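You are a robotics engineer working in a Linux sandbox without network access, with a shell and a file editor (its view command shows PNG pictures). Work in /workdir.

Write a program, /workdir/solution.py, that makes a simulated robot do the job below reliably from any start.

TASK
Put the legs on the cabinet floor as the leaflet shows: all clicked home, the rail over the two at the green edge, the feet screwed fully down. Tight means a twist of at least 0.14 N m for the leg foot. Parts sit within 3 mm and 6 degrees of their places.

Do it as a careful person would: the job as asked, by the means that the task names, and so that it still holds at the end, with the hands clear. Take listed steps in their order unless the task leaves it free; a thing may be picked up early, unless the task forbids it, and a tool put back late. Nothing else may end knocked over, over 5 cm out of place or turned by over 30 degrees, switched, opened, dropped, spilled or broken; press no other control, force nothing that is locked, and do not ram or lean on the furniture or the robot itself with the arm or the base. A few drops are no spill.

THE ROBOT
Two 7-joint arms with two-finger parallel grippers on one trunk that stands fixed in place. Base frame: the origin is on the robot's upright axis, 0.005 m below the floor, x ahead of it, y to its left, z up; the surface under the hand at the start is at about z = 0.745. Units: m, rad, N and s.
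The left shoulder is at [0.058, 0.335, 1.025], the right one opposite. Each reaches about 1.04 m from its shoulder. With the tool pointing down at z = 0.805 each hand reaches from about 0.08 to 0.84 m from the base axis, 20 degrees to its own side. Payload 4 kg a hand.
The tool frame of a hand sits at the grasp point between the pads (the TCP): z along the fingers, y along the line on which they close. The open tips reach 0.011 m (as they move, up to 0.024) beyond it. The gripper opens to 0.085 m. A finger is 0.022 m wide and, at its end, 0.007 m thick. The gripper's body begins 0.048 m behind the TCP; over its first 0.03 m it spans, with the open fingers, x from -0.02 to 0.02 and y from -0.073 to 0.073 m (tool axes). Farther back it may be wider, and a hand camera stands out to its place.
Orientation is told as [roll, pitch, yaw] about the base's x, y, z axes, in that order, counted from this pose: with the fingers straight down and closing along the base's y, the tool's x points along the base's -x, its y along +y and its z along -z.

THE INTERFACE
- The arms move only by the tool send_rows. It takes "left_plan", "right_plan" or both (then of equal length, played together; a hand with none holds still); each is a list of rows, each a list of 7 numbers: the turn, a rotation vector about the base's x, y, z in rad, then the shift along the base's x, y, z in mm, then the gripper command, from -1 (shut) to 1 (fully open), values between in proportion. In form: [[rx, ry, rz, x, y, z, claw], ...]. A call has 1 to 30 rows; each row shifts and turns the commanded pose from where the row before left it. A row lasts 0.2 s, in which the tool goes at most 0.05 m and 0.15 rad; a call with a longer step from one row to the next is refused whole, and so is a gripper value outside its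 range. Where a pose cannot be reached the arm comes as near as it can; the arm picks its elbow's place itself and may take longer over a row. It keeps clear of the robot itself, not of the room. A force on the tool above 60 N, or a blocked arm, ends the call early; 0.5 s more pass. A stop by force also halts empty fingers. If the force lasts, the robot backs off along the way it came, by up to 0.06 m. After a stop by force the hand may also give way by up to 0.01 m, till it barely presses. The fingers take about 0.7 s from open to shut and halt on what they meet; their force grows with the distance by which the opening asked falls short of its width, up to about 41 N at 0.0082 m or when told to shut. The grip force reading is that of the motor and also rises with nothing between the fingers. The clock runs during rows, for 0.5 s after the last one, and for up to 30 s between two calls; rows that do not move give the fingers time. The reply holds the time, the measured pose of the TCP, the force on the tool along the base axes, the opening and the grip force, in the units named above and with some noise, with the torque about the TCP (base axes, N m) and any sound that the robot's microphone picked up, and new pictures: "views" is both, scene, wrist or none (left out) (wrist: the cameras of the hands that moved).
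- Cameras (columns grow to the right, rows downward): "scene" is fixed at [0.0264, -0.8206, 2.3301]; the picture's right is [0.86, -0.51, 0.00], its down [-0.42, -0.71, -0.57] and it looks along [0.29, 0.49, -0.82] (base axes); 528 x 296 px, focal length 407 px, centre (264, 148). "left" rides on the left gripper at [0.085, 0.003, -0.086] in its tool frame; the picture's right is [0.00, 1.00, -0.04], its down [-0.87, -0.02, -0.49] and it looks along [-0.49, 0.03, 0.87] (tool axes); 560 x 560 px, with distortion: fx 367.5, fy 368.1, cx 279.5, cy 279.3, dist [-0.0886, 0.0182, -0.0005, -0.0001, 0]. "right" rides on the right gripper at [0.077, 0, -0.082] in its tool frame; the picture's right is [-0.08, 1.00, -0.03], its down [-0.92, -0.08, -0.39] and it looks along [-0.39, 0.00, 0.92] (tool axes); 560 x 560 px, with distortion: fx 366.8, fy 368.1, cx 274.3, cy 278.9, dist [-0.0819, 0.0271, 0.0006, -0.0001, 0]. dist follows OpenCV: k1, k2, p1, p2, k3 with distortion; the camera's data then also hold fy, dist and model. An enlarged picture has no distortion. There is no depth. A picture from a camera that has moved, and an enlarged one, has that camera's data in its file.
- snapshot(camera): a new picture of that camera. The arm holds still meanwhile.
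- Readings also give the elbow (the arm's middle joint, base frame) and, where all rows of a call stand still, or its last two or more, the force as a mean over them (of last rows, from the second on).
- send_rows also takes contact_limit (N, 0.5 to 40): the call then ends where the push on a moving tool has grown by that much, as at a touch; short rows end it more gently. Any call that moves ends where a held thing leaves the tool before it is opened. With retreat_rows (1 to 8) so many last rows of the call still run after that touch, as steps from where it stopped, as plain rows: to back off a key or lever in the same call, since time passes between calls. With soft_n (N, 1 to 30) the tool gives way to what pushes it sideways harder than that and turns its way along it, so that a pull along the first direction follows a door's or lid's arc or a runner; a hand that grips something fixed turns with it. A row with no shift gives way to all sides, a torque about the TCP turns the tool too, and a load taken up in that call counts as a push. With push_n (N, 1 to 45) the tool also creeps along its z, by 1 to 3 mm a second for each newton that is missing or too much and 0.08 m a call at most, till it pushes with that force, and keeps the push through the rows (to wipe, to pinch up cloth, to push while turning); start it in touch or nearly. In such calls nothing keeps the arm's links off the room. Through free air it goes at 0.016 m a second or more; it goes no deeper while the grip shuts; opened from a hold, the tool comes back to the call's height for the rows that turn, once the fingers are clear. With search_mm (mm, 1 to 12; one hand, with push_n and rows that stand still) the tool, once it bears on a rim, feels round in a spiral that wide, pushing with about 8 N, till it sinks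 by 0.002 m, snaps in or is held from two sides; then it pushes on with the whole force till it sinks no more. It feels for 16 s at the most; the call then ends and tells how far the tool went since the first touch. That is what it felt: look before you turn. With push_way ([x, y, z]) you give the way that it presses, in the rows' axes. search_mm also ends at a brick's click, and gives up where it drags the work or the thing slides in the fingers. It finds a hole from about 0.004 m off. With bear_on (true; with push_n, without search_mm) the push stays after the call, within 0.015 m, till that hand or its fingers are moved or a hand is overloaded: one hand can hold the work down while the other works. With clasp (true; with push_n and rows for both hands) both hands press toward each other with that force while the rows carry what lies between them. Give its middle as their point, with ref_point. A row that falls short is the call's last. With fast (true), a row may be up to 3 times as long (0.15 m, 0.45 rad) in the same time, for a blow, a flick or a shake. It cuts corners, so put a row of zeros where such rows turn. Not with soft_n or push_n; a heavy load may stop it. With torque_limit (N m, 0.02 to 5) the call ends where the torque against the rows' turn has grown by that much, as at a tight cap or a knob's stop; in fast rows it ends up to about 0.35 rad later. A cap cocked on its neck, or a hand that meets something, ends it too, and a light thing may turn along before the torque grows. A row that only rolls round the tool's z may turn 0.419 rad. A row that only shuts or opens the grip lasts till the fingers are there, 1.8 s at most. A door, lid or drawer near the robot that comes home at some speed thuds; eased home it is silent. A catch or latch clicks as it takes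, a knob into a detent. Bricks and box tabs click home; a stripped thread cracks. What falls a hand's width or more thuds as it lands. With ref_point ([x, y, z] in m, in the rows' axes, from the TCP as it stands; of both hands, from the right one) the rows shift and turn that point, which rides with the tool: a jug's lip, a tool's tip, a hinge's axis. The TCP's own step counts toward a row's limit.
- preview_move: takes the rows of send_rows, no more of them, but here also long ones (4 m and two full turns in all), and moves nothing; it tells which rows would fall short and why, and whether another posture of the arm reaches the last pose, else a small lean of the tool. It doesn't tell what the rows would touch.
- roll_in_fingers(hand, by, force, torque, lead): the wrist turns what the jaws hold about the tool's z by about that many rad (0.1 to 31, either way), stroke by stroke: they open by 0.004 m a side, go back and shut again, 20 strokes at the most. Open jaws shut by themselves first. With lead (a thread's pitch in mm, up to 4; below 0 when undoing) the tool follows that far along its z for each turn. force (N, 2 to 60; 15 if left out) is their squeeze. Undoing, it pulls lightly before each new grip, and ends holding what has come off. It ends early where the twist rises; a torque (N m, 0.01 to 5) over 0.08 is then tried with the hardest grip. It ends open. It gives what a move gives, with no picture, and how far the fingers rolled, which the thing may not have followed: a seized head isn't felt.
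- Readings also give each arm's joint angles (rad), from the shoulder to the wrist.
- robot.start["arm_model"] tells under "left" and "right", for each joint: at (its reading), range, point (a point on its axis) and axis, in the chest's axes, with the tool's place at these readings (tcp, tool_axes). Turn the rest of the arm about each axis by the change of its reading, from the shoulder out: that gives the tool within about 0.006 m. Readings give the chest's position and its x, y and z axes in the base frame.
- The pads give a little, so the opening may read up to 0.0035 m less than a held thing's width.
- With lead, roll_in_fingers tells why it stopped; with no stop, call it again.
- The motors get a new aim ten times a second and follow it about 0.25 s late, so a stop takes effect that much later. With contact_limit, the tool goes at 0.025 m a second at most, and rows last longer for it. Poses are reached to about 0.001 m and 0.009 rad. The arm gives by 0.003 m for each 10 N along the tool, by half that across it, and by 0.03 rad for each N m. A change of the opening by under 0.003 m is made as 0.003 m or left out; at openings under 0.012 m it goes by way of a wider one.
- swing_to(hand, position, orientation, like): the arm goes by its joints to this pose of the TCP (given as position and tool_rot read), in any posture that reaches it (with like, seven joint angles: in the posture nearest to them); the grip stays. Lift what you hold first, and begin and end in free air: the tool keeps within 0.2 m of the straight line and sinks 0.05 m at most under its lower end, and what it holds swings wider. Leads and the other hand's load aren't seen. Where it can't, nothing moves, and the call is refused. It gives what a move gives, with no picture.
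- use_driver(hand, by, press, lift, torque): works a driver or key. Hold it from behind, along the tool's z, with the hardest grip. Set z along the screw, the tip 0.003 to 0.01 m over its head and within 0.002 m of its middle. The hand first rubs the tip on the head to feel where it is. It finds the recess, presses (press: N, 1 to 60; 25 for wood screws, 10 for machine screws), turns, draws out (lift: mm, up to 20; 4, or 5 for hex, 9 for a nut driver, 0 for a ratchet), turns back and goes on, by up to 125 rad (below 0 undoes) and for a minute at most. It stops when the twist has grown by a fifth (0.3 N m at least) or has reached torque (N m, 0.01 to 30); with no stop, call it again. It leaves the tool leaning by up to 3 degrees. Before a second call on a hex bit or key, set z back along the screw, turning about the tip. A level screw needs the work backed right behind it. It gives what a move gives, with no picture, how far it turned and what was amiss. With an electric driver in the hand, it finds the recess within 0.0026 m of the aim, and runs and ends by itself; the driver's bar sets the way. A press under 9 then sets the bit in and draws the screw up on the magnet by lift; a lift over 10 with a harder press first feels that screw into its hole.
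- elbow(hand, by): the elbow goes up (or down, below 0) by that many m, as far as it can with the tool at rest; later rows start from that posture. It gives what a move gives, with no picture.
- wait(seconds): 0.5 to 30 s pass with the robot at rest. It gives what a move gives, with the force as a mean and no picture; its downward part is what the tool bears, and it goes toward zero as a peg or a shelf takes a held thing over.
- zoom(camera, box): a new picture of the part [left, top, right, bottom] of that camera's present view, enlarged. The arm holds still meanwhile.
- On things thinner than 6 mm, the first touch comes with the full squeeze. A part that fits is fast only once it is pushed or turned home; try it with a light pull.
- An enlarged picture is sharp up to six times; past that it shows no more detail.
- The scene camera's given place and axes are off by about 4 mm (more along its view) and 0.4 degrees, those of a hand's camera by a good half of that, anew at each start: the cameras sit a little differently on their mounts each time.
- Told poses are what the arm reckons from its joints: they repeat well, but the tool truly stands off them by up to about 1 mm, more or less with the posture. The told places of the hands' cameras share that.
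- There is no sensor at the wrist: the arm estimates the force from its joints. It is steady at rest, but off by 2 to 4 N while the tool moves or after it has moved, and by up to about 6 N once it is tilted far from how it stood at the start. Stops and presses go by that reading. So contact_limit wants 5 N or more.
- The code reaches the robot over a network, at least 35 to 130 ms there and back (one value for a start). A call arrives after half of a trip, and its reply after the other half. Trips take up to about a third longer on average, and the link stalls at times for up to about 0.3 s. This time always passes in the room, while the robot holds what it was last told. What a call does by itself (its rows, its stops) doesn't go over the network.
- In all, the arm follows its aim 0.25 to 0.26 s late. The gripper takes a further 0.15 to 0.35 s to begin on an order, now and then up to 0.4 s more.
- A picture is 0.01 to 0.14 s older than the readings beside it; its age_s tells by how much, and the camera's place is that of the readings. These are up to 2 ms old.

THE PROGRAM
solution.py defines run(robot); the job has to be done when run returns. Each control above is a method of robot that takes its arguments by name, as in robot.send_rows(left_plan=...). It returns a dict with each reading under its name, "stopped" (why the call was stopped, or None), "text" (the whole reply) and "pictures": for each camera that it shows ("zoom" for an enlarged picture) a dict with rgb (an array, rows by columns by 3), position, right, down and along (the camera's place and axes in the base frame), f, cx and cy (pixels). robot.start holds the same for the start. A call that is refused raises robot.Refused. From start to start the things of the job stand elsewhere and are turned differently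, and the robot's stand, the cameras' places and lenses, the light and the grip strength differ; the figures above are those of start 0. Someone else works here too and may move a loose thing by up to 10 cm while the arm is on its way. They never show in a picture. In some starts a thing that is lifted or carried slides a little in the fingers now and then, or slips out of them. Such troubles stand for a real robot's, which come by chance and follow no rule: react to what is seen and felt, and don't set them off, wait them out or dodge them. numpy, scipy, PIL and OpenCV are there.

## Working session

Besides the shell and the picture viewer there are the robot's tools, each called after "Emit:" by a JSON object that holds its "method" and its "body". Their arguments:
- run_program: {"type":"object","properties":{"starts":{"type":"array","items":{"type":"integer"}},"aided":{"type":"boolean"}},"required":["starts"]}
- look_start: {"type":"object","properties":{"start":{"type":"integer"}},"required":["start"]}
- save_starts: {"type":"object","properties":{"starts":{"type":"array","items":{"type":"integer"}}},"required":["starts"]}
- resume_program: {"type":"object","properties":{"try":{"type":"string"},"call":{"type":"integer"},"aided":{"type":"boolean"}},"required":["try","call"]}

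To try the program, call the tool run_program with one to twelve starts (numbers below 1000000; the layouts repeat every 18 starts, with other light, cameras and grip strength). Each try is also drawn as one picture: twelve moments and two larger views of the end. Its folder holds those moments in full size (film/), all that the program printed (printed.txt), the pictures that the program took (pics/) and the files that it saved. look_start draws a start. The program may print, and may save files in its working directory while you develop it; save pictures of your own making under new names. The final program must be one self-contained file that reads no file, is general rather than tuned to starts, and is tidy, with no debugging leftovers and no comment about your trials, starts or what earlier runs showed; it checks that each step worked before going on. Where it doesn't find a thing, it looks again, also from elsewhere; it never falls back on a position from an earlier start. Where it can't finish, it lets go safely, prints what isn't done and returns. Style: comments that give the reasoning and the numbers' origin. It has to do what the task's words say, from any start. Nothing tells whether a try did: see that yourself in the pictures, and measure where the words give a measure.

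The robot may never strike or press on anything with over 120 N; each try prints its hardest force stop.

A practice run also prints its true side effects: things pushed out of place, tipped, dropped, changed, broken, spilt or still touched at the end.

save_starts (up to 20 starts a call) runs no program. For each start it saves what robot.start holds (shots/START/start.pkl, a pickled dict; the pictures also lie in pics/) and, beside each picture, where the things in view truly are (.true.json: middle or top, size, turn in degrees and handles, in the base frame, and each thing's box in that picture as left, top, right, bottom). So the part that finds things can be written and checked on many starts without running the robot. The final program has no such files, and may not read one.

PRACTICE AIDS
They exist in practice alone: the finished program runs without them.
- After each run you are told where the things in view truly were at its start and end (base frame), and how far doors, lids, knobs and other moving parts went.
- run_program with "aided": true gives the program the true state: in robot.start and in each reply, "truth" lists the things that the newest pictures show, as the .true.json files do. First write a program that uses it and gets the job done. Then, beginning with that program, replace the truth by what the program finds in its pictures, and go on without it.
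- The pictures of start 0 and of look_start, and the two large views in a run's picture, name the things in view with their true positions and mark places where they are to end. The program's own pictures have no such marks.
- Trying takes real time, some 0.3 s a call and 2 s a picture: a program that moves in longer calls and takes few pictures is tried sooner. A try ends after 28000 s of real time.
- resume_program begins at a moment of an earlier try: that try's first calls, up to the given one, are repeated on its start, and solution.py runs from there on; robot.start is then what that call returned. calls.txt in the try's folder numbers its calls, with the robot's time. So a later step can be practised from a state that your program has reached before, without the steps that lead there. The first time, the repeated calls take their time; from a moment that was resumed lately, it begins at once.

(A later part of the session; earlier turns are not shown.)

```bash
cd /workdir && cat src/30_motion.py src/40_bench.py
```

```text
# ------------------------------------------------------------------- arms

ROW_SHIFT, ROW_TURN, MOST_ROWS = 0.045, 0.14, 30  # just inside send_rows' limits
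TOUCH = 6  # N; just over the error of the force reading
SOFT = 3  # N; the sideways force to which a pushing hand gives way
# stretch: shoulder to wrist; roll, bend, twist: joints 5 to 7, signed as on the left arm.
Posture = namedtuple("Posture", "stretch roll bend twist joints")


def lean_and_yaw(tool):
    """Split a tool's orientation into a yaw and the lean that follows it."""
    lean = shortest_turn(-UP, tool[:3, 2])
    level = frame(rotvec=-lean) @ tool @ DOWNWARD
    return lean, np.arctan2(level[1, 0], level[0, 0])


def tool_pose(position, yaw, lean=(0, 0, 0)):
    return frame(position, lean) @ spin(yaw) @ DOWNWARD


class Link:
    """The robot, with its newest readings and the sounds heard so far."""

    def __init__(self, robot):
        self.robot, self.readings, self.sounds = robot, robot.start, []

    def call(self, control, **arguments):
        try:
            reply = getattr(self.robot, control)(**arguments)
        except self.robot.Refused as refusal:
            raise Mishap(f"{control} was refused: {refusal}") from refusal
        if "left_position" in reply:
            self.readings = reply
        if reply.get("heard"):
            self.sounds.append(str(reply["heard"]))
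        return reply


class Hand:
    def __init__(self, link, name):
        self.link, self.name = link, name
        self.side = 1 if name == "left" else -1
        model = link.robot.start["arm_model"][name]
        shoulder, elbow, wrist = np.array(model["point"])[[1, 3, 5]]
        self.shoulder = shoulder + link.readings["chest position"]
        self.upper_arm, self.forearm = norm(elbow - shoulder), norm(wrist - elbow)
        self.tool_length = norm(model["tcp"] - wrist)
        self.full_stretch = self.upper_arm + self.forearm - 3 * MM  # elbow still bent by 10 degrees
        self.claw = 1.0
        self.correction = np.eye(4)  # of the camera's told pose
        self.load = None  # the thing held, with its pose in tool axes
        self.camera = inv(self.pose()) @ self.look().told

    def read(self, key):
        return np.array(self.link.readings[f"{self.name}_{key}"], float)

    def gap(self):
        return float(self.read("finger_gap"))

    def pose(self):
        turn = Rotation.from_euler("xyz", self.read("tool_rot")).as_rotvec()
        return frame(self.read("position"), turn) @ DOWNWARD

    def look(self):
        picture = self.link.call("snapshot", camera=self.name)["pictures"][self.name]
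        return View(picture, self.name, self.pose(), self.gap(), self.correction)

    def held(self):
        """The load as it is now, in the base frame."""
        return self.load.at(self.pose() @ self.load.pose)

    def to_wrist(self, tools):
        return tools[..., :3, 3] - self.tool_length * tools[..., :3, 2] - self.shoulder

    def bearing(self, point):
        return np.arctan2(point[1] - self.shoulder[1], point[0] - self.shoulder[0])

    def posture(self, tools):
        """The arm's posture at one tool pose or many, with the elbow straight up."""
        x, y, z = (tools[..., :3, i] for i in range(3))
        wrist = self.to_wrist(tools)
        stretch, a, b = norm(wrist, axis=-1), self.upper_arm, self.forearm
        at_shoulder, at_wrist = (
            np.arccos(np.clip((stretch ** 2 + p * p - q * q) / (2 * stretch * p), -1, 1))
            for p, q in ((a, b), (b, a)))
        slope, outward = np.arcsin(wrist[..., 2] / stretch), unit(wrist * (1, 1, 0))
        droop = (at_wrist - slope)[..., None]
        forearm = outward * np.cos(droop) - UP * np.sin(droop)
        elbow_axis, wrist_axis = np.cross(UP, outward), unit(np.cross(forearm, z))
        roll = np.arctan2(dot(np.cross(elbow_axis, wrist_axis), forearm),
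                          dot(elbow_axis, wrist_axis))
        bend = angle_between(forearm, z)
        twist = np.arctan2(-dot(wrist_axis, x), -dot(wrist_axis, y))
        joints = [-self.side * np.arctan2(wrist[..., 1], wrist[..., 0]),
                  np.pi / 2 - slope - at_shoulder, 0, at_shoulder + at_wrist,
                  self.side * roll, bend, self.side * twist]
        return Posture(stretch, roll, bend, twist, joints)

    def strain(self, tools, slack=0.0):
        """How awkward tool poses are: near 0 for an upright hand in mid reach, and
        infinite near a joint's end, a straight wrist, the trunk or the other arm.
        slack (rad) is how much nearer to these ends the joints may go."""
        stretch, roll, bend, twist, _ = self.posture(tools)
        wrist = self.to_wrist(tools) + self.shoulder
        cost = (2 * angle_between(tools[..., :3, 2], -UP) ** 2 + 2 * ramp(bend, 0.7, 0.3)
                + ramp(stretch, self.full_stretch - 0.03, self.full_stretch)
                + ramp(abs(twist), 0, 2.7) ** 2 + ramp(abs(roll), 1, 2))
        barred = ((stretch > self.full_stretch + 1e-5) | (stretch < 0.3 - slack / 5)
                  | (bend < 0.3 - slack / 3) | (bend > 1.9 + slack / 3)
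                  | (abs(twist) > 2.7 + slack) | (abs(roll) > 2 + slack)
                  | (wrist[..., 0] < 0.26 - slack / 5) | (self.side * wrist[..., 1] < -0.3))
        return np.where(barred, np.inf, cost)

    def leaned(self, tool, stretch, pivot=None):
        """The pose, leaned about pivot (the TCP) just enough to need no more stretch."""
        pivot = tool[:3, 3] if pivot is None else pivot
        step = about(pivot, unit(np.cross(pivot - self.shoulder, UP)) * 0.25 * DEG)
        for _ in range(240):
            if norm(self.to_wrist(tool)) <= stretch:
                break
            tool = step @ tool
        return tool

    def viewpoint(self, target, distance, turn=0.0, lean=(0, 0, 0)):
        """A tool pose that shows target 14 degrees above the picture's middle,
        clear of the fingers. At turn 0 the camera is on the hand's far side:
        joint 7 is then mid range, and leaning out for reach steepens the view."""
        pose = tool_pose((0, 0, 0), self.bearing(target) + np.pi + turn, lean)
        sight = np.array([0, -np.sin(14 * DEG), np.cos(14 * DEG)]) * distance
        pose[:3, 3] = target - apply(pose @ self.camera, sight)
        return self.leaned(pose, self.full_stretch - 0.03, target)

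    def send(self, rows, **options):
        reply = self.link.call("send_rows", **{f"{self.name}_plan": rows}, **options)
        if self.load is not None and self.claw < 0 and self.gap() < 5 * MM:
            raise Mishap(f"the {self.load.kind} slipped out of the fingers")
        return reply

    def follow(self, poses, **options):
        """Go through these poses in straight lines. Returns why it stopped, or None."""
        rows, here = [], self.pose()
        for pose in poses:
            shift, turn = pose[:3, 3] - here[:3, 3], rotvec_of(pose @ inv(here))
            count = int(max(norm(shift) / ROW_SHIFT, norm(turn) / ROW_TURN)) + 1
            rows += [[*(turn / count).tolist(), *(shift / count / MM).tolist(), self.claw]] * count
            here = pose
        for first in range(0, len(rows), MOST_ROWS):
            stopped = self.send(rows[first:first + MOST_ROWS], **options)["stopped"]
            if stopped:
                return stopped
        return None

    def move(self, *poses, **options):
        """Like follow, for moves that should meet nothing."""
        stopped = self.follow(poses, **options)
        if not stopped and apart(self.pose(), poses[-1]) > 1.5 * MM:
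            note("residual", (self.pose() - poses[-1])[:3, 3] / MM)
            stopped = self.follow(poses[-1:], **options)  # the arm was sprung at the start
        if stopped:
            raise Mishap(stopped)
        if apart(self.pose(), poses[-1]) > 6 * MM:
            raise Mishap(f"the {self.name} arm fell short")

    def stay(self, rows, **options):
        return self.send([[0.0] * 6 + [self.claw]] * rows, **options)

    def settle(self, goal):
        """Take out the last error. Half of it is enough: small moves overshoot as much again."""
        here = self.pose()
        turn, shift = rotvec_of(goal @ inv(here)), (goal - here)[:3, 3]
        self.follow([frame(shift / 2) @ about(here[:3, 3], turn / 2) @ here])
        note("settle", shift / MM, turn / DEG, (goal - self.pose())[:3, 3] / MM, rotvec_of(goal @ inv(self.pose())) / DEG)

    def push(self, force, **options):
        """Push straight down for a second and a half."""
        reply = self.stay(5, push_n=force, push_way=(-UP).tolist(), **options)
        note("push", force, options, reply["stopped"], self.pose()[:3, 3], self.read("contact_force"), self.link.sounds)

    def ease_off(self, extra):
        """End a push with so many N more. The robot takes that for a touch, and then
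        takes back all of its force at once, which leaves no pull to the side."""
        stopped = self.follow([rise(-depth * MM) @ self.pose() for depth in range(1, 16)], contact_limit=extra)
        note("ease", extra, bool(stopped), self.pose()[:3, 3], self.read("contact_force"), self.link.sounds)

    def set_gap(self, gap):
        self.claw = float(np.clip(2 * gap / FULL_GAP - 1, -1, 1))
        self.stay(1)

    def swing(self, tool):
        """Go by the joints, which also brings the elbow back up."""
        angles = Rotation.from_matrix((tool @ DOWNWARD)[:3, :3]).as_euler("xyz")
        self.link.call("swing_to", hand=self.name, position=tool[:3, 3].tolist(),
                       orientation=angles.tolist(),
                       like=[float(angle) for angle in self.posture(tool).joints])

    def route(self, start, goal, height, straighten):
        """Three lists of poses: up to height, across, and down to goal. The hand
        yaws the way round that keeps joint 7 in its range. With straighten it
        points straight down in mid-way, where the wrist is always well bent."""
        (lean_a, yaw_a), (lean_b, yaw_b) = lean_and_yaw(start), lean_and_yaw(goal)
        a, b = (np.append(p[:2, 3], max(p[2, 3], height)) for p in (start, goal))
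        stretch = np.clip(max(norm(self.to_wrist(p)) for p in (start, goal)) + 1e-6,
                          self.full_stretch - 0.015, self.full_stretch + 1e-6)

        def upright(p, q, yaw, lean):
            line = np.linspace(p, q, int(np.ceil(norm(q - p) / 0.04)) + 1)[1:]
            return [self.leaned(tool_pose(point, yaw, lean), stretch) for point in line]

        def across(yaw):
            swing = 2 * (norm(lean_a) + norm(lean_b)) if straighten else norm(lean_b - lean_a)
            count = int(max(norm(b - a) / 0.04, np.hypot(yaw, swing) / 0.125)) + 1
            way = []
            for t in np.arange(1, count + 1) / count:
                shares = np.maximum([1 - 2 * t, 2 * t - 1], 0) if straighten else (1 - t, t)
                lean = lean_a * shares[0] + lean_b * shares[1]
                way.append(self.leaned(tool_pose(a + (b - a) * t, yaw_a + yaw * t, lean), stretch))
            return way

        yaw = wrap(yaw_b - yaw_a)
        twists = np.unwrap(self.posture(np.array([start] + across(yaw))).twist)
        return (upright(start[:3, 3], a, yaw_a, lean_a),
                across(yaw + 2 * np.pi * round(twists[-1] / (2 * np.pi))),
                upright(b, goal[:3, 3], yaw_b, lean_b))


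# -------------------------------------------------------------- the table

ORDER = ("holder", "leg", "rail", "foot")  # the leaflet's steps
PLACES = {"holder": SITES, "leg": SITES, "rail": [(0, SITES[0][1])], "foot": SITES}
# How a part can rest, from the faces of its hull: (tilt of its axis, turn about
# that axis) in degrees. The second list holds what only a fall brings about.
RESTS = ([("holder", 0, 0), ("leg", 0, 0), ("leg", 86, 90), ("foot", 0, 0)],
         [("holder", 63, 0), ("holder", 107, 0), ("holder", 124, 90), ("holder", 180, 0),
          ("foot", 62, 90), ("foot", 90, 90), ("foot", 180, 0)])
FOUND = 0.4  # share of a thing's edges that has to show; chance gives about a quarter
LIKELY, CERTAIN = 0.55, 0.85  # outline scores: a wrong shape reaches about a half


def best_views(views, point, count):
    """The nearest of the views that show the surroundings of a point."""
    around = point + level_grid(0.04, 0.04, 0.02).reshape(-1, 3)
    return sorted(views, key=lambda v: norm(v.eye - point) - v.shows(around).mean())[:count]


class Bench:
    """What is known of the things on the table."""

    def __init__(self, panel_pose, scale, views):
        self.scale, self.shapes = scale, make_shapes(scale)
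        self.panel = self.thing("panel", panel_pose)
        self.table = panel_pose[2, 3] - (PANEL_THICKNESS * scale + MAT_THICKNESS) * MM
        # The work area: y away from the robot, x along the table's front edge.
        self.area = panel_pose @ rise(self.table - panel_pose[2, 3])
        self.area = self.area @ spin(np.pi * (panel_pose[0, 1] < 0))
        self.leaflet, self.mat = [], []  # none or one each
        self.loose = []
        self.placed = set()  # (kind, site) of the parts that sit at their places
        self.fast = set()  # those of them that have clicked home or are tight
        top = apply(panel_pose, level_grid(0.15, 0.1, 0.01).reshape(-1, 3))
        ratios = [(view.colour(top) + 3) / (self.wood(view) + 3) for view in views]
        self.grey = np.median(np.log(ratios) @ (-1, 0, 1))
        self.find_green_edge(views)
        self.find_mat(views)

    def thing(self, kind, pose):
        return Thing(kind, self.shapes[kind], pose)

    def seat(self, kind, site):
        """A part as it sits when it is home."""
        offset = np.array([*site, SEAT[kind]]) * self.scale * MM
        return self.thing(kind, self.panel.pose @ frame(offset))

    def mounted(self):
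        return [self.seat(*entry) for entry in sorted(self.placed)]

    def open_sites(self, kind):
        return [site for site in PLACES[kind] if (kind, site) not in self.placed]

    def grounded(self, points):
        """The points, brought to the height of the panel or the table under them."""
        own = apply(inv(self.panel.pose), points)[..., :2] / (self.scale * MM)
        height = np.where((np.abs(own) < PANEL_HALF).all(-1), self.panel.pose[2, 3], self.table)
        return np.concatenate([points[..., :2], height[..., None]], axis=-1)

    def grid(self, step):
        """Points over the whole top of the table, which is some 1.25 x 0.72 m."""
        return self.grounded(apply(self.area, level_grid(0.68, 0.4, step) + (0, 0.14, 0)))

    def wood(self, view):
        points = level_grid(0.56, 0.28, 0.01).reshape(-1, 3) + (0, 0.11, 0)
        return view.colour(apply(self.area, points[np.abs(points[:, 0]) > 0.24]))

    def sort_tones(self, views, known=()):
        for view in views:
            hidden = view.cover(self.mat) & ~view.cover([self.thing("panel top", self.panel.pose)])
            hidden |= view.cover([*self.leaflet, *self.mounted(), *known])
            view.sort_tones(self.wood(view), self.grey, hidden)

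    def find_mat(self, views):
        """The dark mat under the panel: what is left of the two together when
        all that is narrower than 0.14 m, which is any part, is trimmed off."""
        self.sort_tones(views)
        grid = apply(self.area, level_grid(0.3, 0.26, 2 * MM) + UP * MAT_THICKNESS * MM)
        under = self.panel.distance(grid) < 5 * MM
        both = np.uint8((chart(views, grid, "dark") > 0.45) | under)
        both = cv2.morphologyEx(both, cv2.MORPH_CLOSE, np.ones((5, 5), np.uint8))
        both = cv2.morphologyEx(both, cv2.MORPH_OPEN, np.ones((71, 71), np.uint8), borderValue=0)
        points = grid[both > 0]
        rim = Piece(points[cv2.convexHull(np.float32(points[:, :2]), returnPoints=False)[:, 0]])
        self.mat = [Thing("mat", Shape([rim], [], []), np.eye(4))]

    def find_green_edge(self, views):
        """Turn the panel's frame so that the green label, 11 mm from an edge, is at -y."""
        label = (level_grid(55, 4, 2).reshape(-1, 3) + (0, 11 - PANEL_HALF[1], 0)) * self.scale * MM

        def greenness(pose):
            points = apply(pose, label)
            colours = [view.colour(points) for view in views if view.shows(points).mean() > 0.3]
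            return np.median(np.log(np.add(colours, 3)) @ (-1, 2, -1)) if colours else 0

        self.panel.pose = max(self.panel.pose, self.panel.pose @ spin(np.pi), key=greenness)

    def find_leaflet(self, views):
        """The leaflet stands on the table, leaning back by 30 degrees."""
        def sheet(position, yaw, scale=1.0):
            pose = frame(position, UP * yaw) @ frame(rotvec=(60 * DEG, 0, 0))
            return Thing("leaflet", leaflet_shape(scale), pose)

        self.leaflet = []
        self.sort_tones(views, [self.panel])
        rough = [sheet((0.8, 0, self.table), yaw) for yaw in np.arange(-120, -59, 6) * DEG]
        found = match_outline(views, rough, 0.025, level_grid(0.2, 0.45, 0.02).reshape(-1, 3))[0][1]
        yaw = np.arctan2(found.pose[1, 0], found.pose[0, 0])
        fine = [sheet(found.pose[:3, 3], yaw + turn, scale)
                for turn in np.arange(-4, 5, 2) * DEG for scale in np.arange(0.925, 1.11, 0.03)]
        score, found = match_outline(views, fine, 0.008,
                                     level_grid(0.03, 0.03, 0.005).reshape(-1, 3))[0]
        self.leaflet = [found] if score > LIKELY - 0.15 else []  # its print reaches near the edge
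        note("leaflet", score, found.pose[:3, 3])

    def refine(self, views, thing):
        """Fit a roughly placed part to the views. Returns (score, part)."""
        spread = [5 * MM, 5 * MM, 3 * MM, 4 * DEG, 4 * DEG, 10 * DEG]
        motion, _ = fit_edges(views, [[thing]], frame(thing.middle()), spread, 5 * MM)
        thing = thing.at(motion @ thing.pose)
        if thing.tilt() < (2 if thing.kind == "rail" else 5) * DEG:  # within the fit's scatter
            thing.pose = about(thing.middle(), shortest_turn(thing.pose[:3, 2], UP)) @ thing.pose
        resting = thing.set_on(self.grounded(thing.middle()))
        if apart(resting.pose, thing.pose) < 5 * MM:
            thing = resting
        # Pale is told by its colour, which the cameras blur more than brightness.
        return match_outline(views, [thing], (3 if thing.shape.dark else 6) * MM)[0]

    def find_rail(self, views):
        self.sort_tones(views)
        grid = self.grid(0.012)
        spots = grid[chart(views, grid + UP * 0.009, "pale") > 0.4]
        spots = spots[self.panel.distance(spots) > 0.01]
        if not len(spots):
            return []
        middle = np.median(spots, axis=0)
        rails = [self.thing("rail", frame(middle, UP * yaw)) for yaw in turns(7.5, 180)]
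        found = match_outline(views, rails, 0.012, spots - middle)[0][1]
        rails = [found.at(found.pose @ spin(turn)) for turn in np.arange(-6, 7, 1.5) * DEG]
        found = match_outline(views, rails, 0.005, level_grid(0.016, 0.016, 0.004).reshape(-1, 3))
        found = self.refine(views, found[0][1])
        note("rail", found[0])
        return [found]

    def identify(self, views, spots):
        """The small part that best explains the dark patch over these spots: (score, part)."""
        middle = spots.mean(0)
        views = best_views(views, middle + UP * 0.02, 4)
        results = []
        for rests in RESTS:
            ranked = []
            for kind, tilt, turn in rests:
                yaws = turns(12) if tilt % 180 else turns(12, 180) if kind == "holder" else [0]
                lying = frame(rotvec=(tilt * DEG, 0, 0)) @ spin(turn * DEG)
                things = [self.thing(kind, spin(yaw) @ lying).set_on(middle) for yaw in yaws]
                ranked += match_outline(views, things, 5 * MM, spots - middle)[:2]
            least = max(max(score for score, _ in ranked) - 0.2, LIKELY - 0.15)
            results += [self.refine(views, thing) for score, thing in ranked if score > least]
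            if any(score > CERTAIN for score, _ in results):
                break
        note("   ", [(t.kind, round(t.tilt() / DEG), round(float(s), 2)) for s, t in results])
        return max(results, key=lambda entry: entry[0], default=(0, None))

    def find_small_parts(self, views):
        """Look for dark patches of a part's size at half a part's height."""
        self.sort_tones(views)
        grid = self.grid(4 * MM)
        dark = chart(views, grid + UP * 0.017, "dark")
        patches = cv2.GaussianBlur(dark, (0, 0), 2) - cv2.GaussianBlur(dark, (0, 0), 12)
        patches *= cv2.GaussianBlur(dark, (0, 0), 2) > 0.6
        found = []
        while patches.max() > 0.4:
            peak = grid[np.unravel_index(patches.argmax(), patches.shape)]
            near = (norm((grid - peak)[..., :2], axis=-1) < 0.06) & (patches > 0.3)
            score, thing = self.identify(views, grid[near])
            note("patch", peak, patches.max(), near.sum(), score, thing and thing.kind)
            if score > LIKELY and all(norm(thing.middle() - t.middle()) > 0.03 for _, t in found):
                found.append((score, thing))
                near = thing.distance(grid + UP * 0.017) < 0.012
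            patches[near | (norm(grid - peak, axis=-1) < 0.01)] = 0
        return found

    def find_parts(self, views):
        found = self.find_small_parts(views)
        if self.open_sites("rail"):
            found += [entry for entry in self.find_rail(views) if entry[0] > LIKELY]
        found = [thing for _, thing in sorted(found, key=lambda entry: -entry[0])]
        self.loose = [thing for kind in ORDER
                      for thing in [t for t in found if t.kind == kind][:len(self.open_sites(kind))]]

    def track_panel(self, views):
        """Fit the panel and all that is fast on it to the views; it creeps on its
        mat while it is worked on, as a rule by a millimetre, at times by ten."""
        def seats(kind):
            return [self.seat(kind, site) for site in PLACES[kind] if (kind, site) in self.fast]

        holes = [self.thing("holes", self.panel.pose @ frame(np.append(site, 0) * self.scale * MM))
                 for site in self.open_sites("holder")]
        layers = [seats("foot") + seats("leg") + seats("holder"), [self.panel] + holes]
        unsure = [self.seat(*entry) for entry in self.placed - self.fast]
        views = [view.without(self.loose + unsure + seats("rail")) for view in views]
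        fits = [fit_edges(views, layers, self.panel.pose, [shift, shift, 0, 0, 0, shift / 0.3],
                          shift + 2 * MM) for shift in (2 * MM, 6 * MM, 12 * MM)]
        motion, share = next(fit for fit in fits if fit[1] > max(s for _, s in fits) - 0.02)
        note("track panel", (motion @ self.panel.pose - self.panel.pose)[:2, 3] / MM, rotvec_of(motion)[2] / DEG, np.array([s for _, s in fits]))
        if share < FOUND:
            raise Mishap("the panel is no longer where it was")
        self.panel.pose = motion @ self.panel.pose

    def find_panel(self, views):
        """Find the panel again, wherever it may have been pushed."""
        self.mat = []
        for view in views:
            view.sort_tones(self.wood(view), self.grey, view.cover(self.leaflet))
        found = self.panel
        for reach, step, turn, band in ((0.14, 0.02, 6, 0.025), (0.024, 0.004, 1, 0.007)):
            panels = [found.at(found.pose @ spin(n * turn * DEG)) for n in range(-6, 7)]
            shifts = level_grid(reach, reach, step).reshape(-1, 3)
            found = match_outline(best_views(views, found.middle(), 6), panels, band, shifts)[0][1]
        self.panel, self.loose = found, []
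        self.track_panel(views)
        self.find_mat(views)

    def find_placed(self, views):
        """See which parts sit at their places without being fast yet."""
        self.placed = set(self.fast)
        self.sort_tones(views)
        for kind in [kind for kind in ORDER if self.open_sites(kind)][:1]:
            for site in self.open_sites(kind):
                seat = self.seat(kind, site)
                lifts = np.arange(0, ENTRY[kind] + 1, 2)[:, None] * UP * MM
                score, _ = match_outline(best_views(views, seat.middle(), 6), [seat], 4 * MM, lifts)[0]
                note("placed?", kind, site, score)
                if score > LIKELY + 0.1:
                    self.placed.add((kind, site))

    def obstacles(self, but=None):
        things = [self.panel, *self.leaflet, *self.mounted(), *self.loose]
        return [t for t in things if but is None or t.kind != but.kind or apart(t.pose, but.pose) > 0.025]

    def look_again(self, view, part):
        """How a loose part has shifted and turned on the table since it was last seen."""
        view = view.without(thing for thing in self.loose if thing is not part)
        self.sort_tones([view])
        turned = [part.at(about(part.middle(), UP * turn * DEG) @ part.pose)
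                  for turn in ((0, -6, 6, -12, 12) if part.kind == "holder" or part.tilt() > 0.3 else [0])]
        score, found = match_outline([view], turned, 4 * MM,
                                     level_grid(0.021, 0.021, 3 * MM).reshape(-1, 3))[0]
        # Its shadow may have drawn the outline aside, so the edges are tried all round.
        near = sorted(level_grid(4 * MM, 4 * MM, 4 * MM).reshape(-1, 3), key=norm)
        guesses = [part] + [found.at(frame(shift) @ found.pose) for shift in near]
        share, found = best_fit(view, [(guess, [2 * MM, 2 * MM, 0, 0, 0, 4 * DEG])
                                       for guess in guesses], frame(found.middle()))
        motion = found.pose @ inv(part.pose)
        note("look again", part.kind, score, share, (apply(motion, part.middle()) - part.middle()) / MM, rotvec_of(motion)[2] / DEG)
        note_picture("again", view, [part.at(motion @ part.pose)])
        if share < FOUND:
            raise Mishap(f"the {part.kind} is no longer where it was")
        return motion

    def look_at_site(self, view, kind, site):
        """Where a part at its site is seen to sit, as a shift from its seat."""
        self.track_panel([view])
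        seat = self.seat(kind, site)
        spread = [0.7 * MM, 0.7 * MM, 3 * MM, 0.5 * DEG, 0.5 * DEG, 0.3 * DEG]
        guesses = [(seat.at(rise(lift * MM) @ seat.pose), spread) for lift in (2, 8, 14)]
        share, seen = best_fit(view.without(self.loose), guesses, seat.pose)
        note("height", kind, site, share, (seen.middle() - seat.middle()) / MM, _vs(seen))
        note_picture("height", view, [seen, self.panel])
        if share < FOUND:
            raise Mishap(f"the {kind} does not sit at its place")
        return seen.middle() - seat.middle()
```

```bash
cd /workdir && cat src/50_plan.py src/90_debug.py
```

```text
# --------------------------------------------------------------- planning

# Where a part can be gripped, in mm: the width there, the height of the zone's
# middle, the height of a wider ledge under it, the slants (degrees between the
# fingers and the part's axis) that pass its wider places, and the directions
# round the axis if it is not round there. The first zone is the one to press by.
Zone = namedtuple("Zone", "width middle ledge slants sides")
ZONES = {
    "holder": [Zone(43.4, 24, 14, (0, 90), None), Zone(56, 11.5, None, (45, 180), (0, 180)),
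               Zone(70, 11.5, None, (45, 180), (90, 270))],
    "leg": [Zone(33, 72, 62, (0, 90), None), Zone(33, 30, None, (75, 150), None)],
    "rail": [Zone(14, 15, 9, (0, 30), (0, 180))],
    "foot": [Zone(55, 28, None, (0, 180), None)],
}
ROUND = ("leg", "foot")
# The most slant with which a part is put straight to its place. A holder's pegs
# leave no room for the doubt that a slanted grip brings.
MOST_SLANT = {"holder": 16 * DEG, "leg": 70 * DEG, "rail": 31 * DEG, "foot": 31 * DEG}
# play: between an open finger and the part; depth: of the part's axis behind the
# tips; room: left to other things. SNUG is for when nothing else will do.
Fit = namedtuple("Fit", "play depth room")
EASY, SNUG = Fit(7 * MM, 9 * MM, 3 * MM), Fit(4 * MM, 6 * MM, 1 * MM)
HOVER = 0.07  # from here a hand's camera sees all of the part it is about to take

Grip = namedtuple("Grip", "pose zone slant width opening")  # pose: the tool's, in the part's axes
# start: the tool's pose as it grips; goal: the part as it is to be let go;
# site: None where that is only a stop on its way.
Plan = namedtuple("Plan", "cost hand part grip start goal site", defaults=(None, None))


def cost_of(plan):
    return plan.cost


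class Planner:
    def __init__(self, bench, hands):
        self.bench, self.hands = bench, hands
        self.dice, self.whim = np.random.default_rng(0), 0.0  # whim varies a plan that failed

    def grip(self, zone, slant=0.0, fit=EASY):
        size = self.bench.scale * MM
        width, height = zone.width * size, zone.middle * size
        if zone.ledge:  # the finger's lowest corner stays 2 mm over it
            height = max(height, zone.ledge * size + 2 * MM + fit.depth * np.cos(slant)
                         + PAD_HALF * abs(np.sin(slant)))
        pose = rise(height) @ pitch(slant) @ DOWNWARD @ rise(fit.depth - tip_reach(width))
        return Grip(pose, zone, slant, width, min(width + 2 * fit.play, FULL_GAP))

    def room(self, tools, balls, things):
        """For each tool pose, how far balls that ride with the tool keep from the
        things, and how far from the table."""
        centres = balls[:, :3] @ tools[:, :3, :3].transpose(0, 2, 1) + tools[:, None, :3, 3]
        gaps = np.min([thing.distance(centres) for thing in things], axis=0) - balls[:, 3]
        return gaps.min(1), (centres[..., 2] - balls[:, 3]).min(1) - self.bench.table

    def crowding(self, tools, grip, fit, part):
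        """The cost of the hand's nearness to other things as it comes, grips and
        leaves; infinite where it would touch them."""
        balls = gripper_balls(grip.opening, grip.width)
        balls[balls[:, 3] > 0.015, 3] += 2 * fit.room  # the hand's body is known less well
        balls = np.vstack([balls, balls - (0, 0, HOVER / 2, 0),
                           gripper_balls(FULL_GAP) - (0, 0, HOVER, 0)])
        to_things, to_table = self.room(tools, balls, self.bench.obstacles(but=part))
        return np.where(np.minimum(to_things, to_table) < fit.room, np.inf,
                        ramp(to_things, 0.015, 0) + ramp(to_table, 0.008, 0))

    def picks(self, hand, part, fit):
        """Plans without a goal yet: the ways in which a hand can take a part."""
        up, best = part.pose[2, :3], {}
        for zone in ZONES[part.kind]:
            sides = (np.array(zone.sides) * DEG if zone.sides
                     else np.arctan2(up[1], up[0]) * (abs(up[2]) < 0.9) + turns(15 if abs(up[2]) > 0.9 else 4))
            spins = np.array([spin(side) for side in sides])
            for slant in np.arange(-172.5, 181, 7.5):
                if not zone.slants[0] <= abs(slant) <= zone.slants[1]:
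                    continue
                grip = self.grip(zone, slant * DEG, fit)
                tools = part.pose @ spins @ grip.pose
                costs = hand.strain(tools) + self.whim * self.dice.random(len(tools))
                able = np.flatnonzero(np.isfinite(costs) & (tools[:, 2, 2] < -0.4))
                if len(able):
                    costs[able] += self.crowding(tools[able], grip, fit, part)
                for i in able[np.isfinite(costs[able])]:
                    # Once a round part is held, it is all one from which side it was taken.
                    side = 0 if part.kind in ROUND else sides[i]
                    plan = Plan(costs[i], hand, part, grip._replace(pose=spin(side) @ grip.pose), tools[i])
                    best[zone, slant, side] = min(plan, best.get((zone, slant, side), plan), key=cost_of)
        return list(best.values())

    def top_grip(self, part):
        """A plan to grip a part along its axis, as it sits at its site."""
        grip, plans = self.grip(ZONES[part.kind][0]), []
        for hand in self.hands:
            tools = np.array([hand.leaned(part.pose @ spin(side) @ grip.pose, hand.full_stretch,
                                          part.middle()) for side in turns(30)])
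            lean = angle_between(tools[:, :3, 2], -UP)
            costs = hand.strain(tools) + self.crowding(tools, grip, SNUG, part) + 50 * lean
            costs += apart(hand.pose(), part.pose)  # rather the hand that is there already
            if np.isfinite(costs.min()) and lean[0] < 8 * DEG:
                plans.append(Plan(costs.min(), hand, part, grip, tools[costs.argmin()]))
        if not plans:
            raise Mishap(f"no hand reaches the {part.kind} from above")
        return min(plans, key=cost_of)

    def way(self, hand, start, goal, gap, load=None, but=None):
        """The lowest route that passes 2 cm clear of everything, or None. A part
        that slips out has the less to fall. Unknown things may have been put in
        the way, so it is never lower than a lying part is high."""
        balls = gripper_balls(gap)
        if load is not None:
            balls = np.vstack([balls, load.balls()])
        things = self.bench.obstacles(but)
        low = min(start[2, 3], goal[2, 3])
        for height in np.arange(low, max(low, self.bench.table + 0.4) + MM, 0.02):
            for straighten in (False, True):
                up, across, down = hand.route(start, goal, height, straighten)
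                tools = np.array([start] + up + across + down)
                if np.isinf(hand.strain(tools[1:], slack=0.3)).any():
                    continue
                to_things, to_table = self.room(tools, balls, things)
                level = slice(len(up), len(up) + len(across) + 1)
                if (to_things[level].min() > 0.02 and to_table[level].min() > 0.055
                        and to_things.min() >= min(0, to_things[0], to_things[-1]) - 2 * MM):
                    return list(tools[1:])
        return None

    def pair(self, picks, goals, goal_costs, fit, site=None):
        """The cheapest pairings of one hand's picks of one part with goal poses."""
        if not picks:
            return []
        hand, part = picks[0].hand, picks[0].part
        tools = goals[None] @ np.array([pick.grip.pose for pick in picks])[:, None]
        costs = hand.strain(tools) + np.array([pick.cost for pick in picks])[:, None] + goal_costs
        cheapest = np.argsort(costs, axis=None)[:min(150, np.isfinite(costs).sum())]
        pairs, plans = list(zip(*np.unravel_index(cheapest, costs.shape))), []
        for zone in ZONES[part.kind]:
            some = [(i, j) for i, j in pairs if picks[i].grip.zone is zone]
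            if some:
                extra = self.crowding(tools[tuple(zip(*some))], picks[some[0][0]].grip, fit, part)
                plans += [picks[i]._replace(cost=costs[i, j] + more, goal=part.at(goals[j]), site=site)
                          for (i, j), more in zip(some, extra) if np.isfinite(more)]
        return sorted(plans, key=cost_of)[:4]

    def can_carry(self, plan):
        return self.way(plan.hand, plan.start, self.before_goal(plan), plan.grip.width,
                        plan.part.at(inv(plan.grip.pose)), plan.part)

    def before_goal(self, plan):
        """Where the hand stops for a look: its camera then sees the goal past the part."""
        lift = 0.035 + (ENTRY[plan.part.kind] * self.bench.scale * MM if plan.site else 0.02)
        return plan.hand.leaned(rise(lift) @ plan.goal.pose @ plan.grip.pose, plan.hand.full_stretch)

    def direct_plan(self, parts, fit):
        """A plan that takes one of the parts straight to a site. The sites that
        only one hand reaches go first, so that no part need change hands for them."""
        plans = []
        for part, hand in itertools.product(parts, self.hands):
            kind = part.kind
            picks = [pick for pick in self.picks(hand, part, fit)
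                     if pick.grip.zone is ZONES[kind][0] and abs(pick.grip.slant) < MOST_SLANT[kind]]
            for site in self.bench.open_sites(kind):
                seat = self.bench.seat(kind, site).pose
                goals = np.array([seat @ spin(yaw) for yaw in turns(15 if kind in ROUND else 180)])
                remoteness = max(norm(seat[:3, 3] - other.shoulder) for other in self.hands)
                plans += self.pair(picks, goals, -20 * remoteness, fit, site)
        return next(filter(self.can_carry, sorted(plans, key=cost_of)[:20]), None)

    def free_spots(self, part, hand):
        """Places on the panel or the bare table, well in from its edges, where a part
        can be set down: (cost, place). Near an open site and roomy is cheap."""
        bench = self.bench
        spots = apply(bench.area, level_grid(0.48, 0.18, 0.03).reshape(-1, 3) + (0, 0.09, 0))
        spots = bench.grounded(spots)
        rims = bench.grounded(spots[:, None] + level_grid(0.06, 0.06, 0.06).reshape(-1, 3))
        others = [thing for thing in bench.obstacles(but=part) if thing is not bench.panel]
        room = np.min([np.ones(len(spots))] + [t.distance(spots + UP * 0.04) for t in others], axis=0)
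        seats = [bench.seat(part.kind, site).pose[:2, 3] for site in bench.open_sites(part.kind)]
        costs = 5 * norm(spots[:, None, :2] - seats, axis=2).min(1) + 2 * ramp(room, 0.1, 0.05)
        costs[(np.ptp(rims[..., 2], axis=1) > 0) | (room < 0.05)
              | (norm(spots - hand.shoulder, axis=1) > 0.85)] = np.inf
        chosen = []
        while len(chosen) < 6 and np.isfinite(costs).any():
            chosen.append((costs.min(), spots[costs.argmin()]))
            costs[norm(spots - chosen[-1][1], axis=1) < 0.08] = np.inf
        return chosen

    def resting_plans(self, picks, fit):
        """Plans that set a part down on a free spot, as near upright as may be. Let
        go at a tilt of 20 degrees, a holder or a foot still stands up by itself."""
        if not picks:
            return []
        hand, part = picks[0].hand, picks[0].part
        rests = {(0, 0)} | {rest[1:] for rest in RESTS[0] + RESTS[1] if rest[0] == part.kind}
        if part.kind in ("holder", "foot"):
            rests |= {(20, 0), (20, 90)}
        lying = [part.at(frame(rotvec=(way * DEG, 0, 0)) @ spin(turn * DEG)).set_on(np.zeros(3))
                 for tilt, turn in rests if tilt * DEG < part.tilt() + 0.3 for way in {tilt, -tilt}]
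        poses = np.array([spin(yaw) @ thing.pose for thing in lying for yaw in turns(15)])
        others = [t for t in self.bench.obstacles(but=part) if t is not self.bench.panel]
        plans = []
        for spot_cost, spot in self.free_spots(part, hand):
            goals = frame(spot) @ poses
            # A lying part is taken from its top end, which had better point at the arm.
            away = poses[:, :3, 2] @ unit((spot - hand.shoulder) * (1, 1, 0))
            costs = spot_cost + 4 * angle_between(poses[:, :3, 2], UP) + 2 * away
            if others:
                costs[self.room(goals, part.at(np.eye(4)).balls(), others)[0] < 0.015] = np.inf
            plans += self.pair(picks, goals, costs, fit)[:1]
        return plans

    def relay_plan(self, parts, fit):
        """A plan that brings one of the parts to where it can be taken better."""
        plans = [plan for part, hand in itertools.product(parts, self.hands)
                 for plan in self.resting_plans(self.picks(hand, part, fit), fit)]
        fallback = None
        for plan in filter(self.can_carry, sorted(plans, key=cost_of)[:12]):
            was, plan.part.pose = plan.part.pose, plan.goal.pose
            sequel = self.direct_plan([plan.part], EASY)
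            plan.part.pose = was
            if sequel:
                return plan
            fallback = fallback or plan
        return fallback

    def next_plan(self, kind):
        parts = [thing for thing in self.bench.loose if thing.kind == kind]
        for fit in (EASY, SNUG):
            plan = self.direct_plan(parts, fit) or self.relay_plan(parts, fit)
            if plan:
                return plan
        raise Mishap(f"no {kind} can be taken" if parts else f"no {kind} is to be seen")




# DEBUG ONLY
import pickle, time, traceback
np.set_printoptions(suppress=True, precision=4, linewidth=250)
_n = [0]; _calls = [0]; _log = []
def print(*a):
    _log.append(' '.join(str(x) for x in a))
def note(*a):
    print(f'[{_calls[0]}]', *[np.round(x, 4 if np.abs(x).max() < 1.5 else 1) if isinstance(x, (float, np.ndarray, np.floating)) else x for x in a])
def _pack(v):
    d = dict(v.__dict__); d.pop('tones'); d['rgb'] = cv2.imencode('.png', d['rgb'])[1]; d['clear'] = cv2.imencode('.png', d['clear'])[1]; return d
def note_picture(name, view, things):
    _n[0] += 1; print(f'      pic {_n[0]:03d}_{name}')
    pickle.dump((_pack(view), [(t.kind, t.pose) for t in things], _bench(_job[0].bench)), open(f'd{_n[0]:03d}_{name}.pkl', 'wb'))
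def _bench(b):
    return dict(truth=_truth[0], scale=b.scale, panel=b.panel.pose, table=b.table, area=b.area, grey=b.grey, placed=set(b.placed), fast=set(b.fast), loose=[(t.kind, t.pose) for t in b.loose],
                leaflet=[(t.shape.solids[0].half[0] / 0.21, t.pose) for t in b.leaflet], mat=[t.shape.solids[0].vertices for t in b.mat])
def note_views(name, views, bench):
    _n[0] += 1; print(f'      views {_n[0]:03d}_{name}')
    pickle.dump(([_pack(v) for v in views], _bench(bench)), open(f'd{_n[0]:03d}_{name}.pkl', 'wb'))
def note_parts(bench):
    print('PARTS', *[f'{t.kind[0]}{np.round(t.middle(), 3)}T{t.tilt() / DEG:.0f}' for t in bench.loose], 'placed', bench.placed - bench.fast)
_truth = [[]]
_NAMES = {'knock-in leg holder': 'holder', 'cabinet leg': 'leg', 'leg foot': 'foot', 'plinth rail': 'rail'}
def _vs(t):
    c = [x for x in _truth[0] if _NAMES.get(x['name']) == t.kind]
    if not c: return ''
    x = min(c, key=lambda x: norm(t.middle() - x['centre']))
    return f'ERR {np.round((t.middle() - x["centre"]) / MM, 1)} tilt {t.tilt() / DEG:.1f}/{x["tilt"]}'
def note_load(hand, view, held, seen, share, pads, firm, slid):
    def rel(p):
        m = inv(pads) @ p @ inv(held.pose) @ pads
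        return ' '.join('%.1f' % x for x in np.append(m[:3, 3] / MM, rotvec_of(m) / DEG))
    v = view
    a, b = (best_fit(v, [(held, s)], pads) for s in (firm, slid))
    note('in hand', held.kind, f'{share:.2f} ({rel(seen.pose)}) firm {a[0]:.2f} slid {b[0]:.2f} ({rel(b[1].pose)})', _vs(seen))
    note_picture('load', view, [seen, held])
def note_state(job):
    pass
_job = [None]
_call = Link.call
def _counted(self, control, **k):
    _calls[0] += 1
    r = _call(self, control, **k)
    if r.get('heard'): note('HEARD', r['heard'], control)
    if r.get('truth'):
        _truth[0] = r['truth']['things'] if isinstance(r['truth'], dict) and 'things' in r['truth'] else r['truth']
    if r.get('stopped') and 'as much as was asked' not in r['stopped'] and control == 'send_rows': note('STOPPED', r['stopped'])
    return r
Link.call = _counted
_init = Job.__init__
def _init2(self, robot):
    _job[0] = self; _init(self, robot)
Job.__init__ = _init2
_run = run
def run(robot):
    import builtins
    t = time.process_time()
    try:
        _run(robot)
    except Exception:
        print(traceback.format_exc()[-900:])
    finally:
        try:
            T = {(t['name'], tuple(t['centre'])): t for c in ('scene', 'left', 'right') for t in robot.snapshot(camera=c).get('truth') or []}
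            pickle.dump(list(T.values()), open('end.pkl', 'wb'))
        except Exception: pass
        open('log.txt', 'w').write('\n'.join(_log) + '\n')
        builtins.print('\n'.join(l[:150] for l in _log if not l.startswith(('[', '  ', 'PARTS', 'Not done: the f', 'Not done: the la')))[-900:], 'cpu %.0f' % (time.process_time() - t))
```

```bash
cd /workdir && ./lg 017 8 170 | grep -n -e PLAN -e FINISH -e Looking -e PARTS -e While -e STOPPED -e 'look again' | head -70
```

```text
8:PARTS h[0.814 -0.32 0.756]T0 h[0.601 0.414 0.756]T0 h[0.447 0.322 0.756]T0 h[0.531 -0.238 0.756]T0 l[0.819 0.304 0.754]T86 l[0.714 -0.354 0.759]T86 l[0.73 -0.247 0.759]T8
9:[86] PLAN 150.3 left holder [0.530 -0.238 0.755] slant 7.5 to (-125, 90) cost -16.2
11:[91] look again holder 0.999 0.812 [-0.295 0.791 0. ] 0.144
27:[107] PLAN 192.5 right holder [0.446 0.321 0.755] slant 15.0 to (125, 90) cost -15.2
28:[111] look again holder 0.969 0.852 [1.269 -0.209 0. ] -1.6
46:[129] PLAN 228.5 left holder [0.601 0.414 0.755] slant -7.5 to (-125, -90) cost -13.7
47:[133] look again holder 0.950 0.865 [0.411 -0.500 0. ] -0.038
49:Looking again, because the fingers met something on their way to the holder.
54:PARTS h[0.814 -0.32 0.756]T0 h[0.554 0.431 0.756]T0 l[0.73 0.307 0.759]T86 l[0.819 0.305 0.759]T85 l[0.73 -0.246 0.759]T86 l[0.714 -0.354 0.759]T86 r[0.67 -0.479 0.749]T0
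55:[189] PLAN 313.3 left holder [0.553 0.430 0.755] slant -7.5 to (-125, -90) cost -13.7
56:[193] look again holder 0.961 0.869 [1.075 0.318 0. ] 0.050
74:[211] PLAN 356.3 right holder [0.814 -0.32 0.755] slant 15.0 to (125, -90) cost -11.9
76:[216] look again holder 0.982 0.856 [-0.566 1.044 0. ] -0.080
94:[234] PLAN 391.0 right leg [0.713 -0.353 0.759] slant 52.5 to (-125, 90) cost -13.7
95:[236] look again leg 0.887 0.882 [-0.025 1.366 0. ] 0.007
107:[249] FINISH 415.6 left leg (-125, 90)
118:[264] PLAN 441.2 left leg [0.729 0.306 0.759] slant -67.5 to (125, 90) cost -11.8
119:[266] look again leg 0.957 0.929 [0.458 0.223 0. ] -0.039
131:[280] FINISH 471.7 right leg (125, 90)
142:[295] PLAN 498.8 left leg [0.819 0.304 0.759] slant -67.5 to (-125, -90) cost -9.0
143:[299] look again leg 0.999 0.930 [-0.2 2.1 0. ] -0.075
154:[311] FINISH 532.0 left leg (-125, -90)
166:[325] PLAN 550.9 right leg [0.729 -0.246 0.759] slant 90.0 to [0.476 -0.237 0.759] cost 6.1
167:[329] look again leg 0.984 0.928 [-0.293 -0.409 0. ] -0.314
174:[341] PLAN 581.6 left leg [0.476 -0.237 0.759] slant 67.5 to (125, -90) cost -9.2
175:Looking again, because the left hand finds no clear way.
178:PARTS l[0.473 -0.235 0.759]T85 r[0.67 -0.479 0.749]T0 f[0.466 0.412 0.756]T0 f[0.541 0.329 0.756]T0 f[0.526 -0.376 0.756]T0 f[0.618 -0.223 0.756]T0 placed set()
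179:[390] PLAN 651.9 left leg [0.473 -0.235 0.759] slant 67.5 to (125, -90) cost -9.3
180:Looking again, because the left hand finds no clear way.
184:PARTS l[0.473 -0.235 0.759]T86 r[0.669 -0.479 0.749]T0 f[0.525 -0.375 0.756]T0 f[0.467 0.412 0.756]T0 f[0.54 0.33 0.756]T0 f[0.619 -0.223 0.756]T0 placed set()
185:[440] PLAN 737.9 left leg [0.473 -0.235 0.759] slant 67.5 to (125, -90) cost -9.0
186:Looking again, because the left hand finds no clear way.
193:PARTS l[0.473 -0.235 0.759]T86 r[0.669 -0.479 0.749]T0 f[0.467 0.412 0.756]T0 f[0.541 0.329 0.756]T0 f[0.526 -0.375 0.756]T0 f[0.618 -0.223 0.756]T0 placed set()
194:[493] PLAN 834.9 left leg [0.473 -0.235 0.759] slant 67.5 to (125, -90) cost -8.8
196:[498] look again leg 1.0 0.843 [-0.228 1.117 0. ] 0.429
207:[510] FINISH 882.5 left leg (125, -90)
218:[523] PLAN 901.8 right rail [0.669 -0.479 0.748] slant 0.0 to (0, -90) cost -11.9
219:[527] look again rail 1.0 1.0 [0.062 0.655 0. ] 0.165
230:[539] FINISH 933.7 right rail (0, -90)
233:[541] PLAN 935.7 left foot [0.540 0.329 0.755] slant -7.5 to (-125, 90) cost -16.1
235:[546] look again foot 1.0 0.875 [0.155 0.258 0. ] -0.330
246:[558] FINISH 965.0 left foot (-125, 90)
256:[571] PLAN 1093.5 right foot [0.618 -0.222 0.755] slant 0.0 to (125, 90) cost -15.4
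257:[575] look again foot 0.897 0.797 [-0.574 -0.582 0. ] -0.350
268:[587] FINISH 1120.3 right foot (125, 90)
278:[600] PLAN 1247.4 left foot [0.466 0.412 0.755] slant -7.5 to (-125, -90) cost -13.7
279:[604] look again foot 1.0 0.886 [-0.335 0.024 0. ] 0.108
290:[616] FINISH 1274.4 left foot (-125, -90)
300:[629] PLAN 1400.7 right foot [0.525 -0.375 0.755] slant -7.5 to (125, -90) cost -12.4
301:[633] look again foot 1.0 0.863 [-0.793 -0.467 0. ] -0.412
312:[645] FINISH 1430.1 right foot (125, -90)
```

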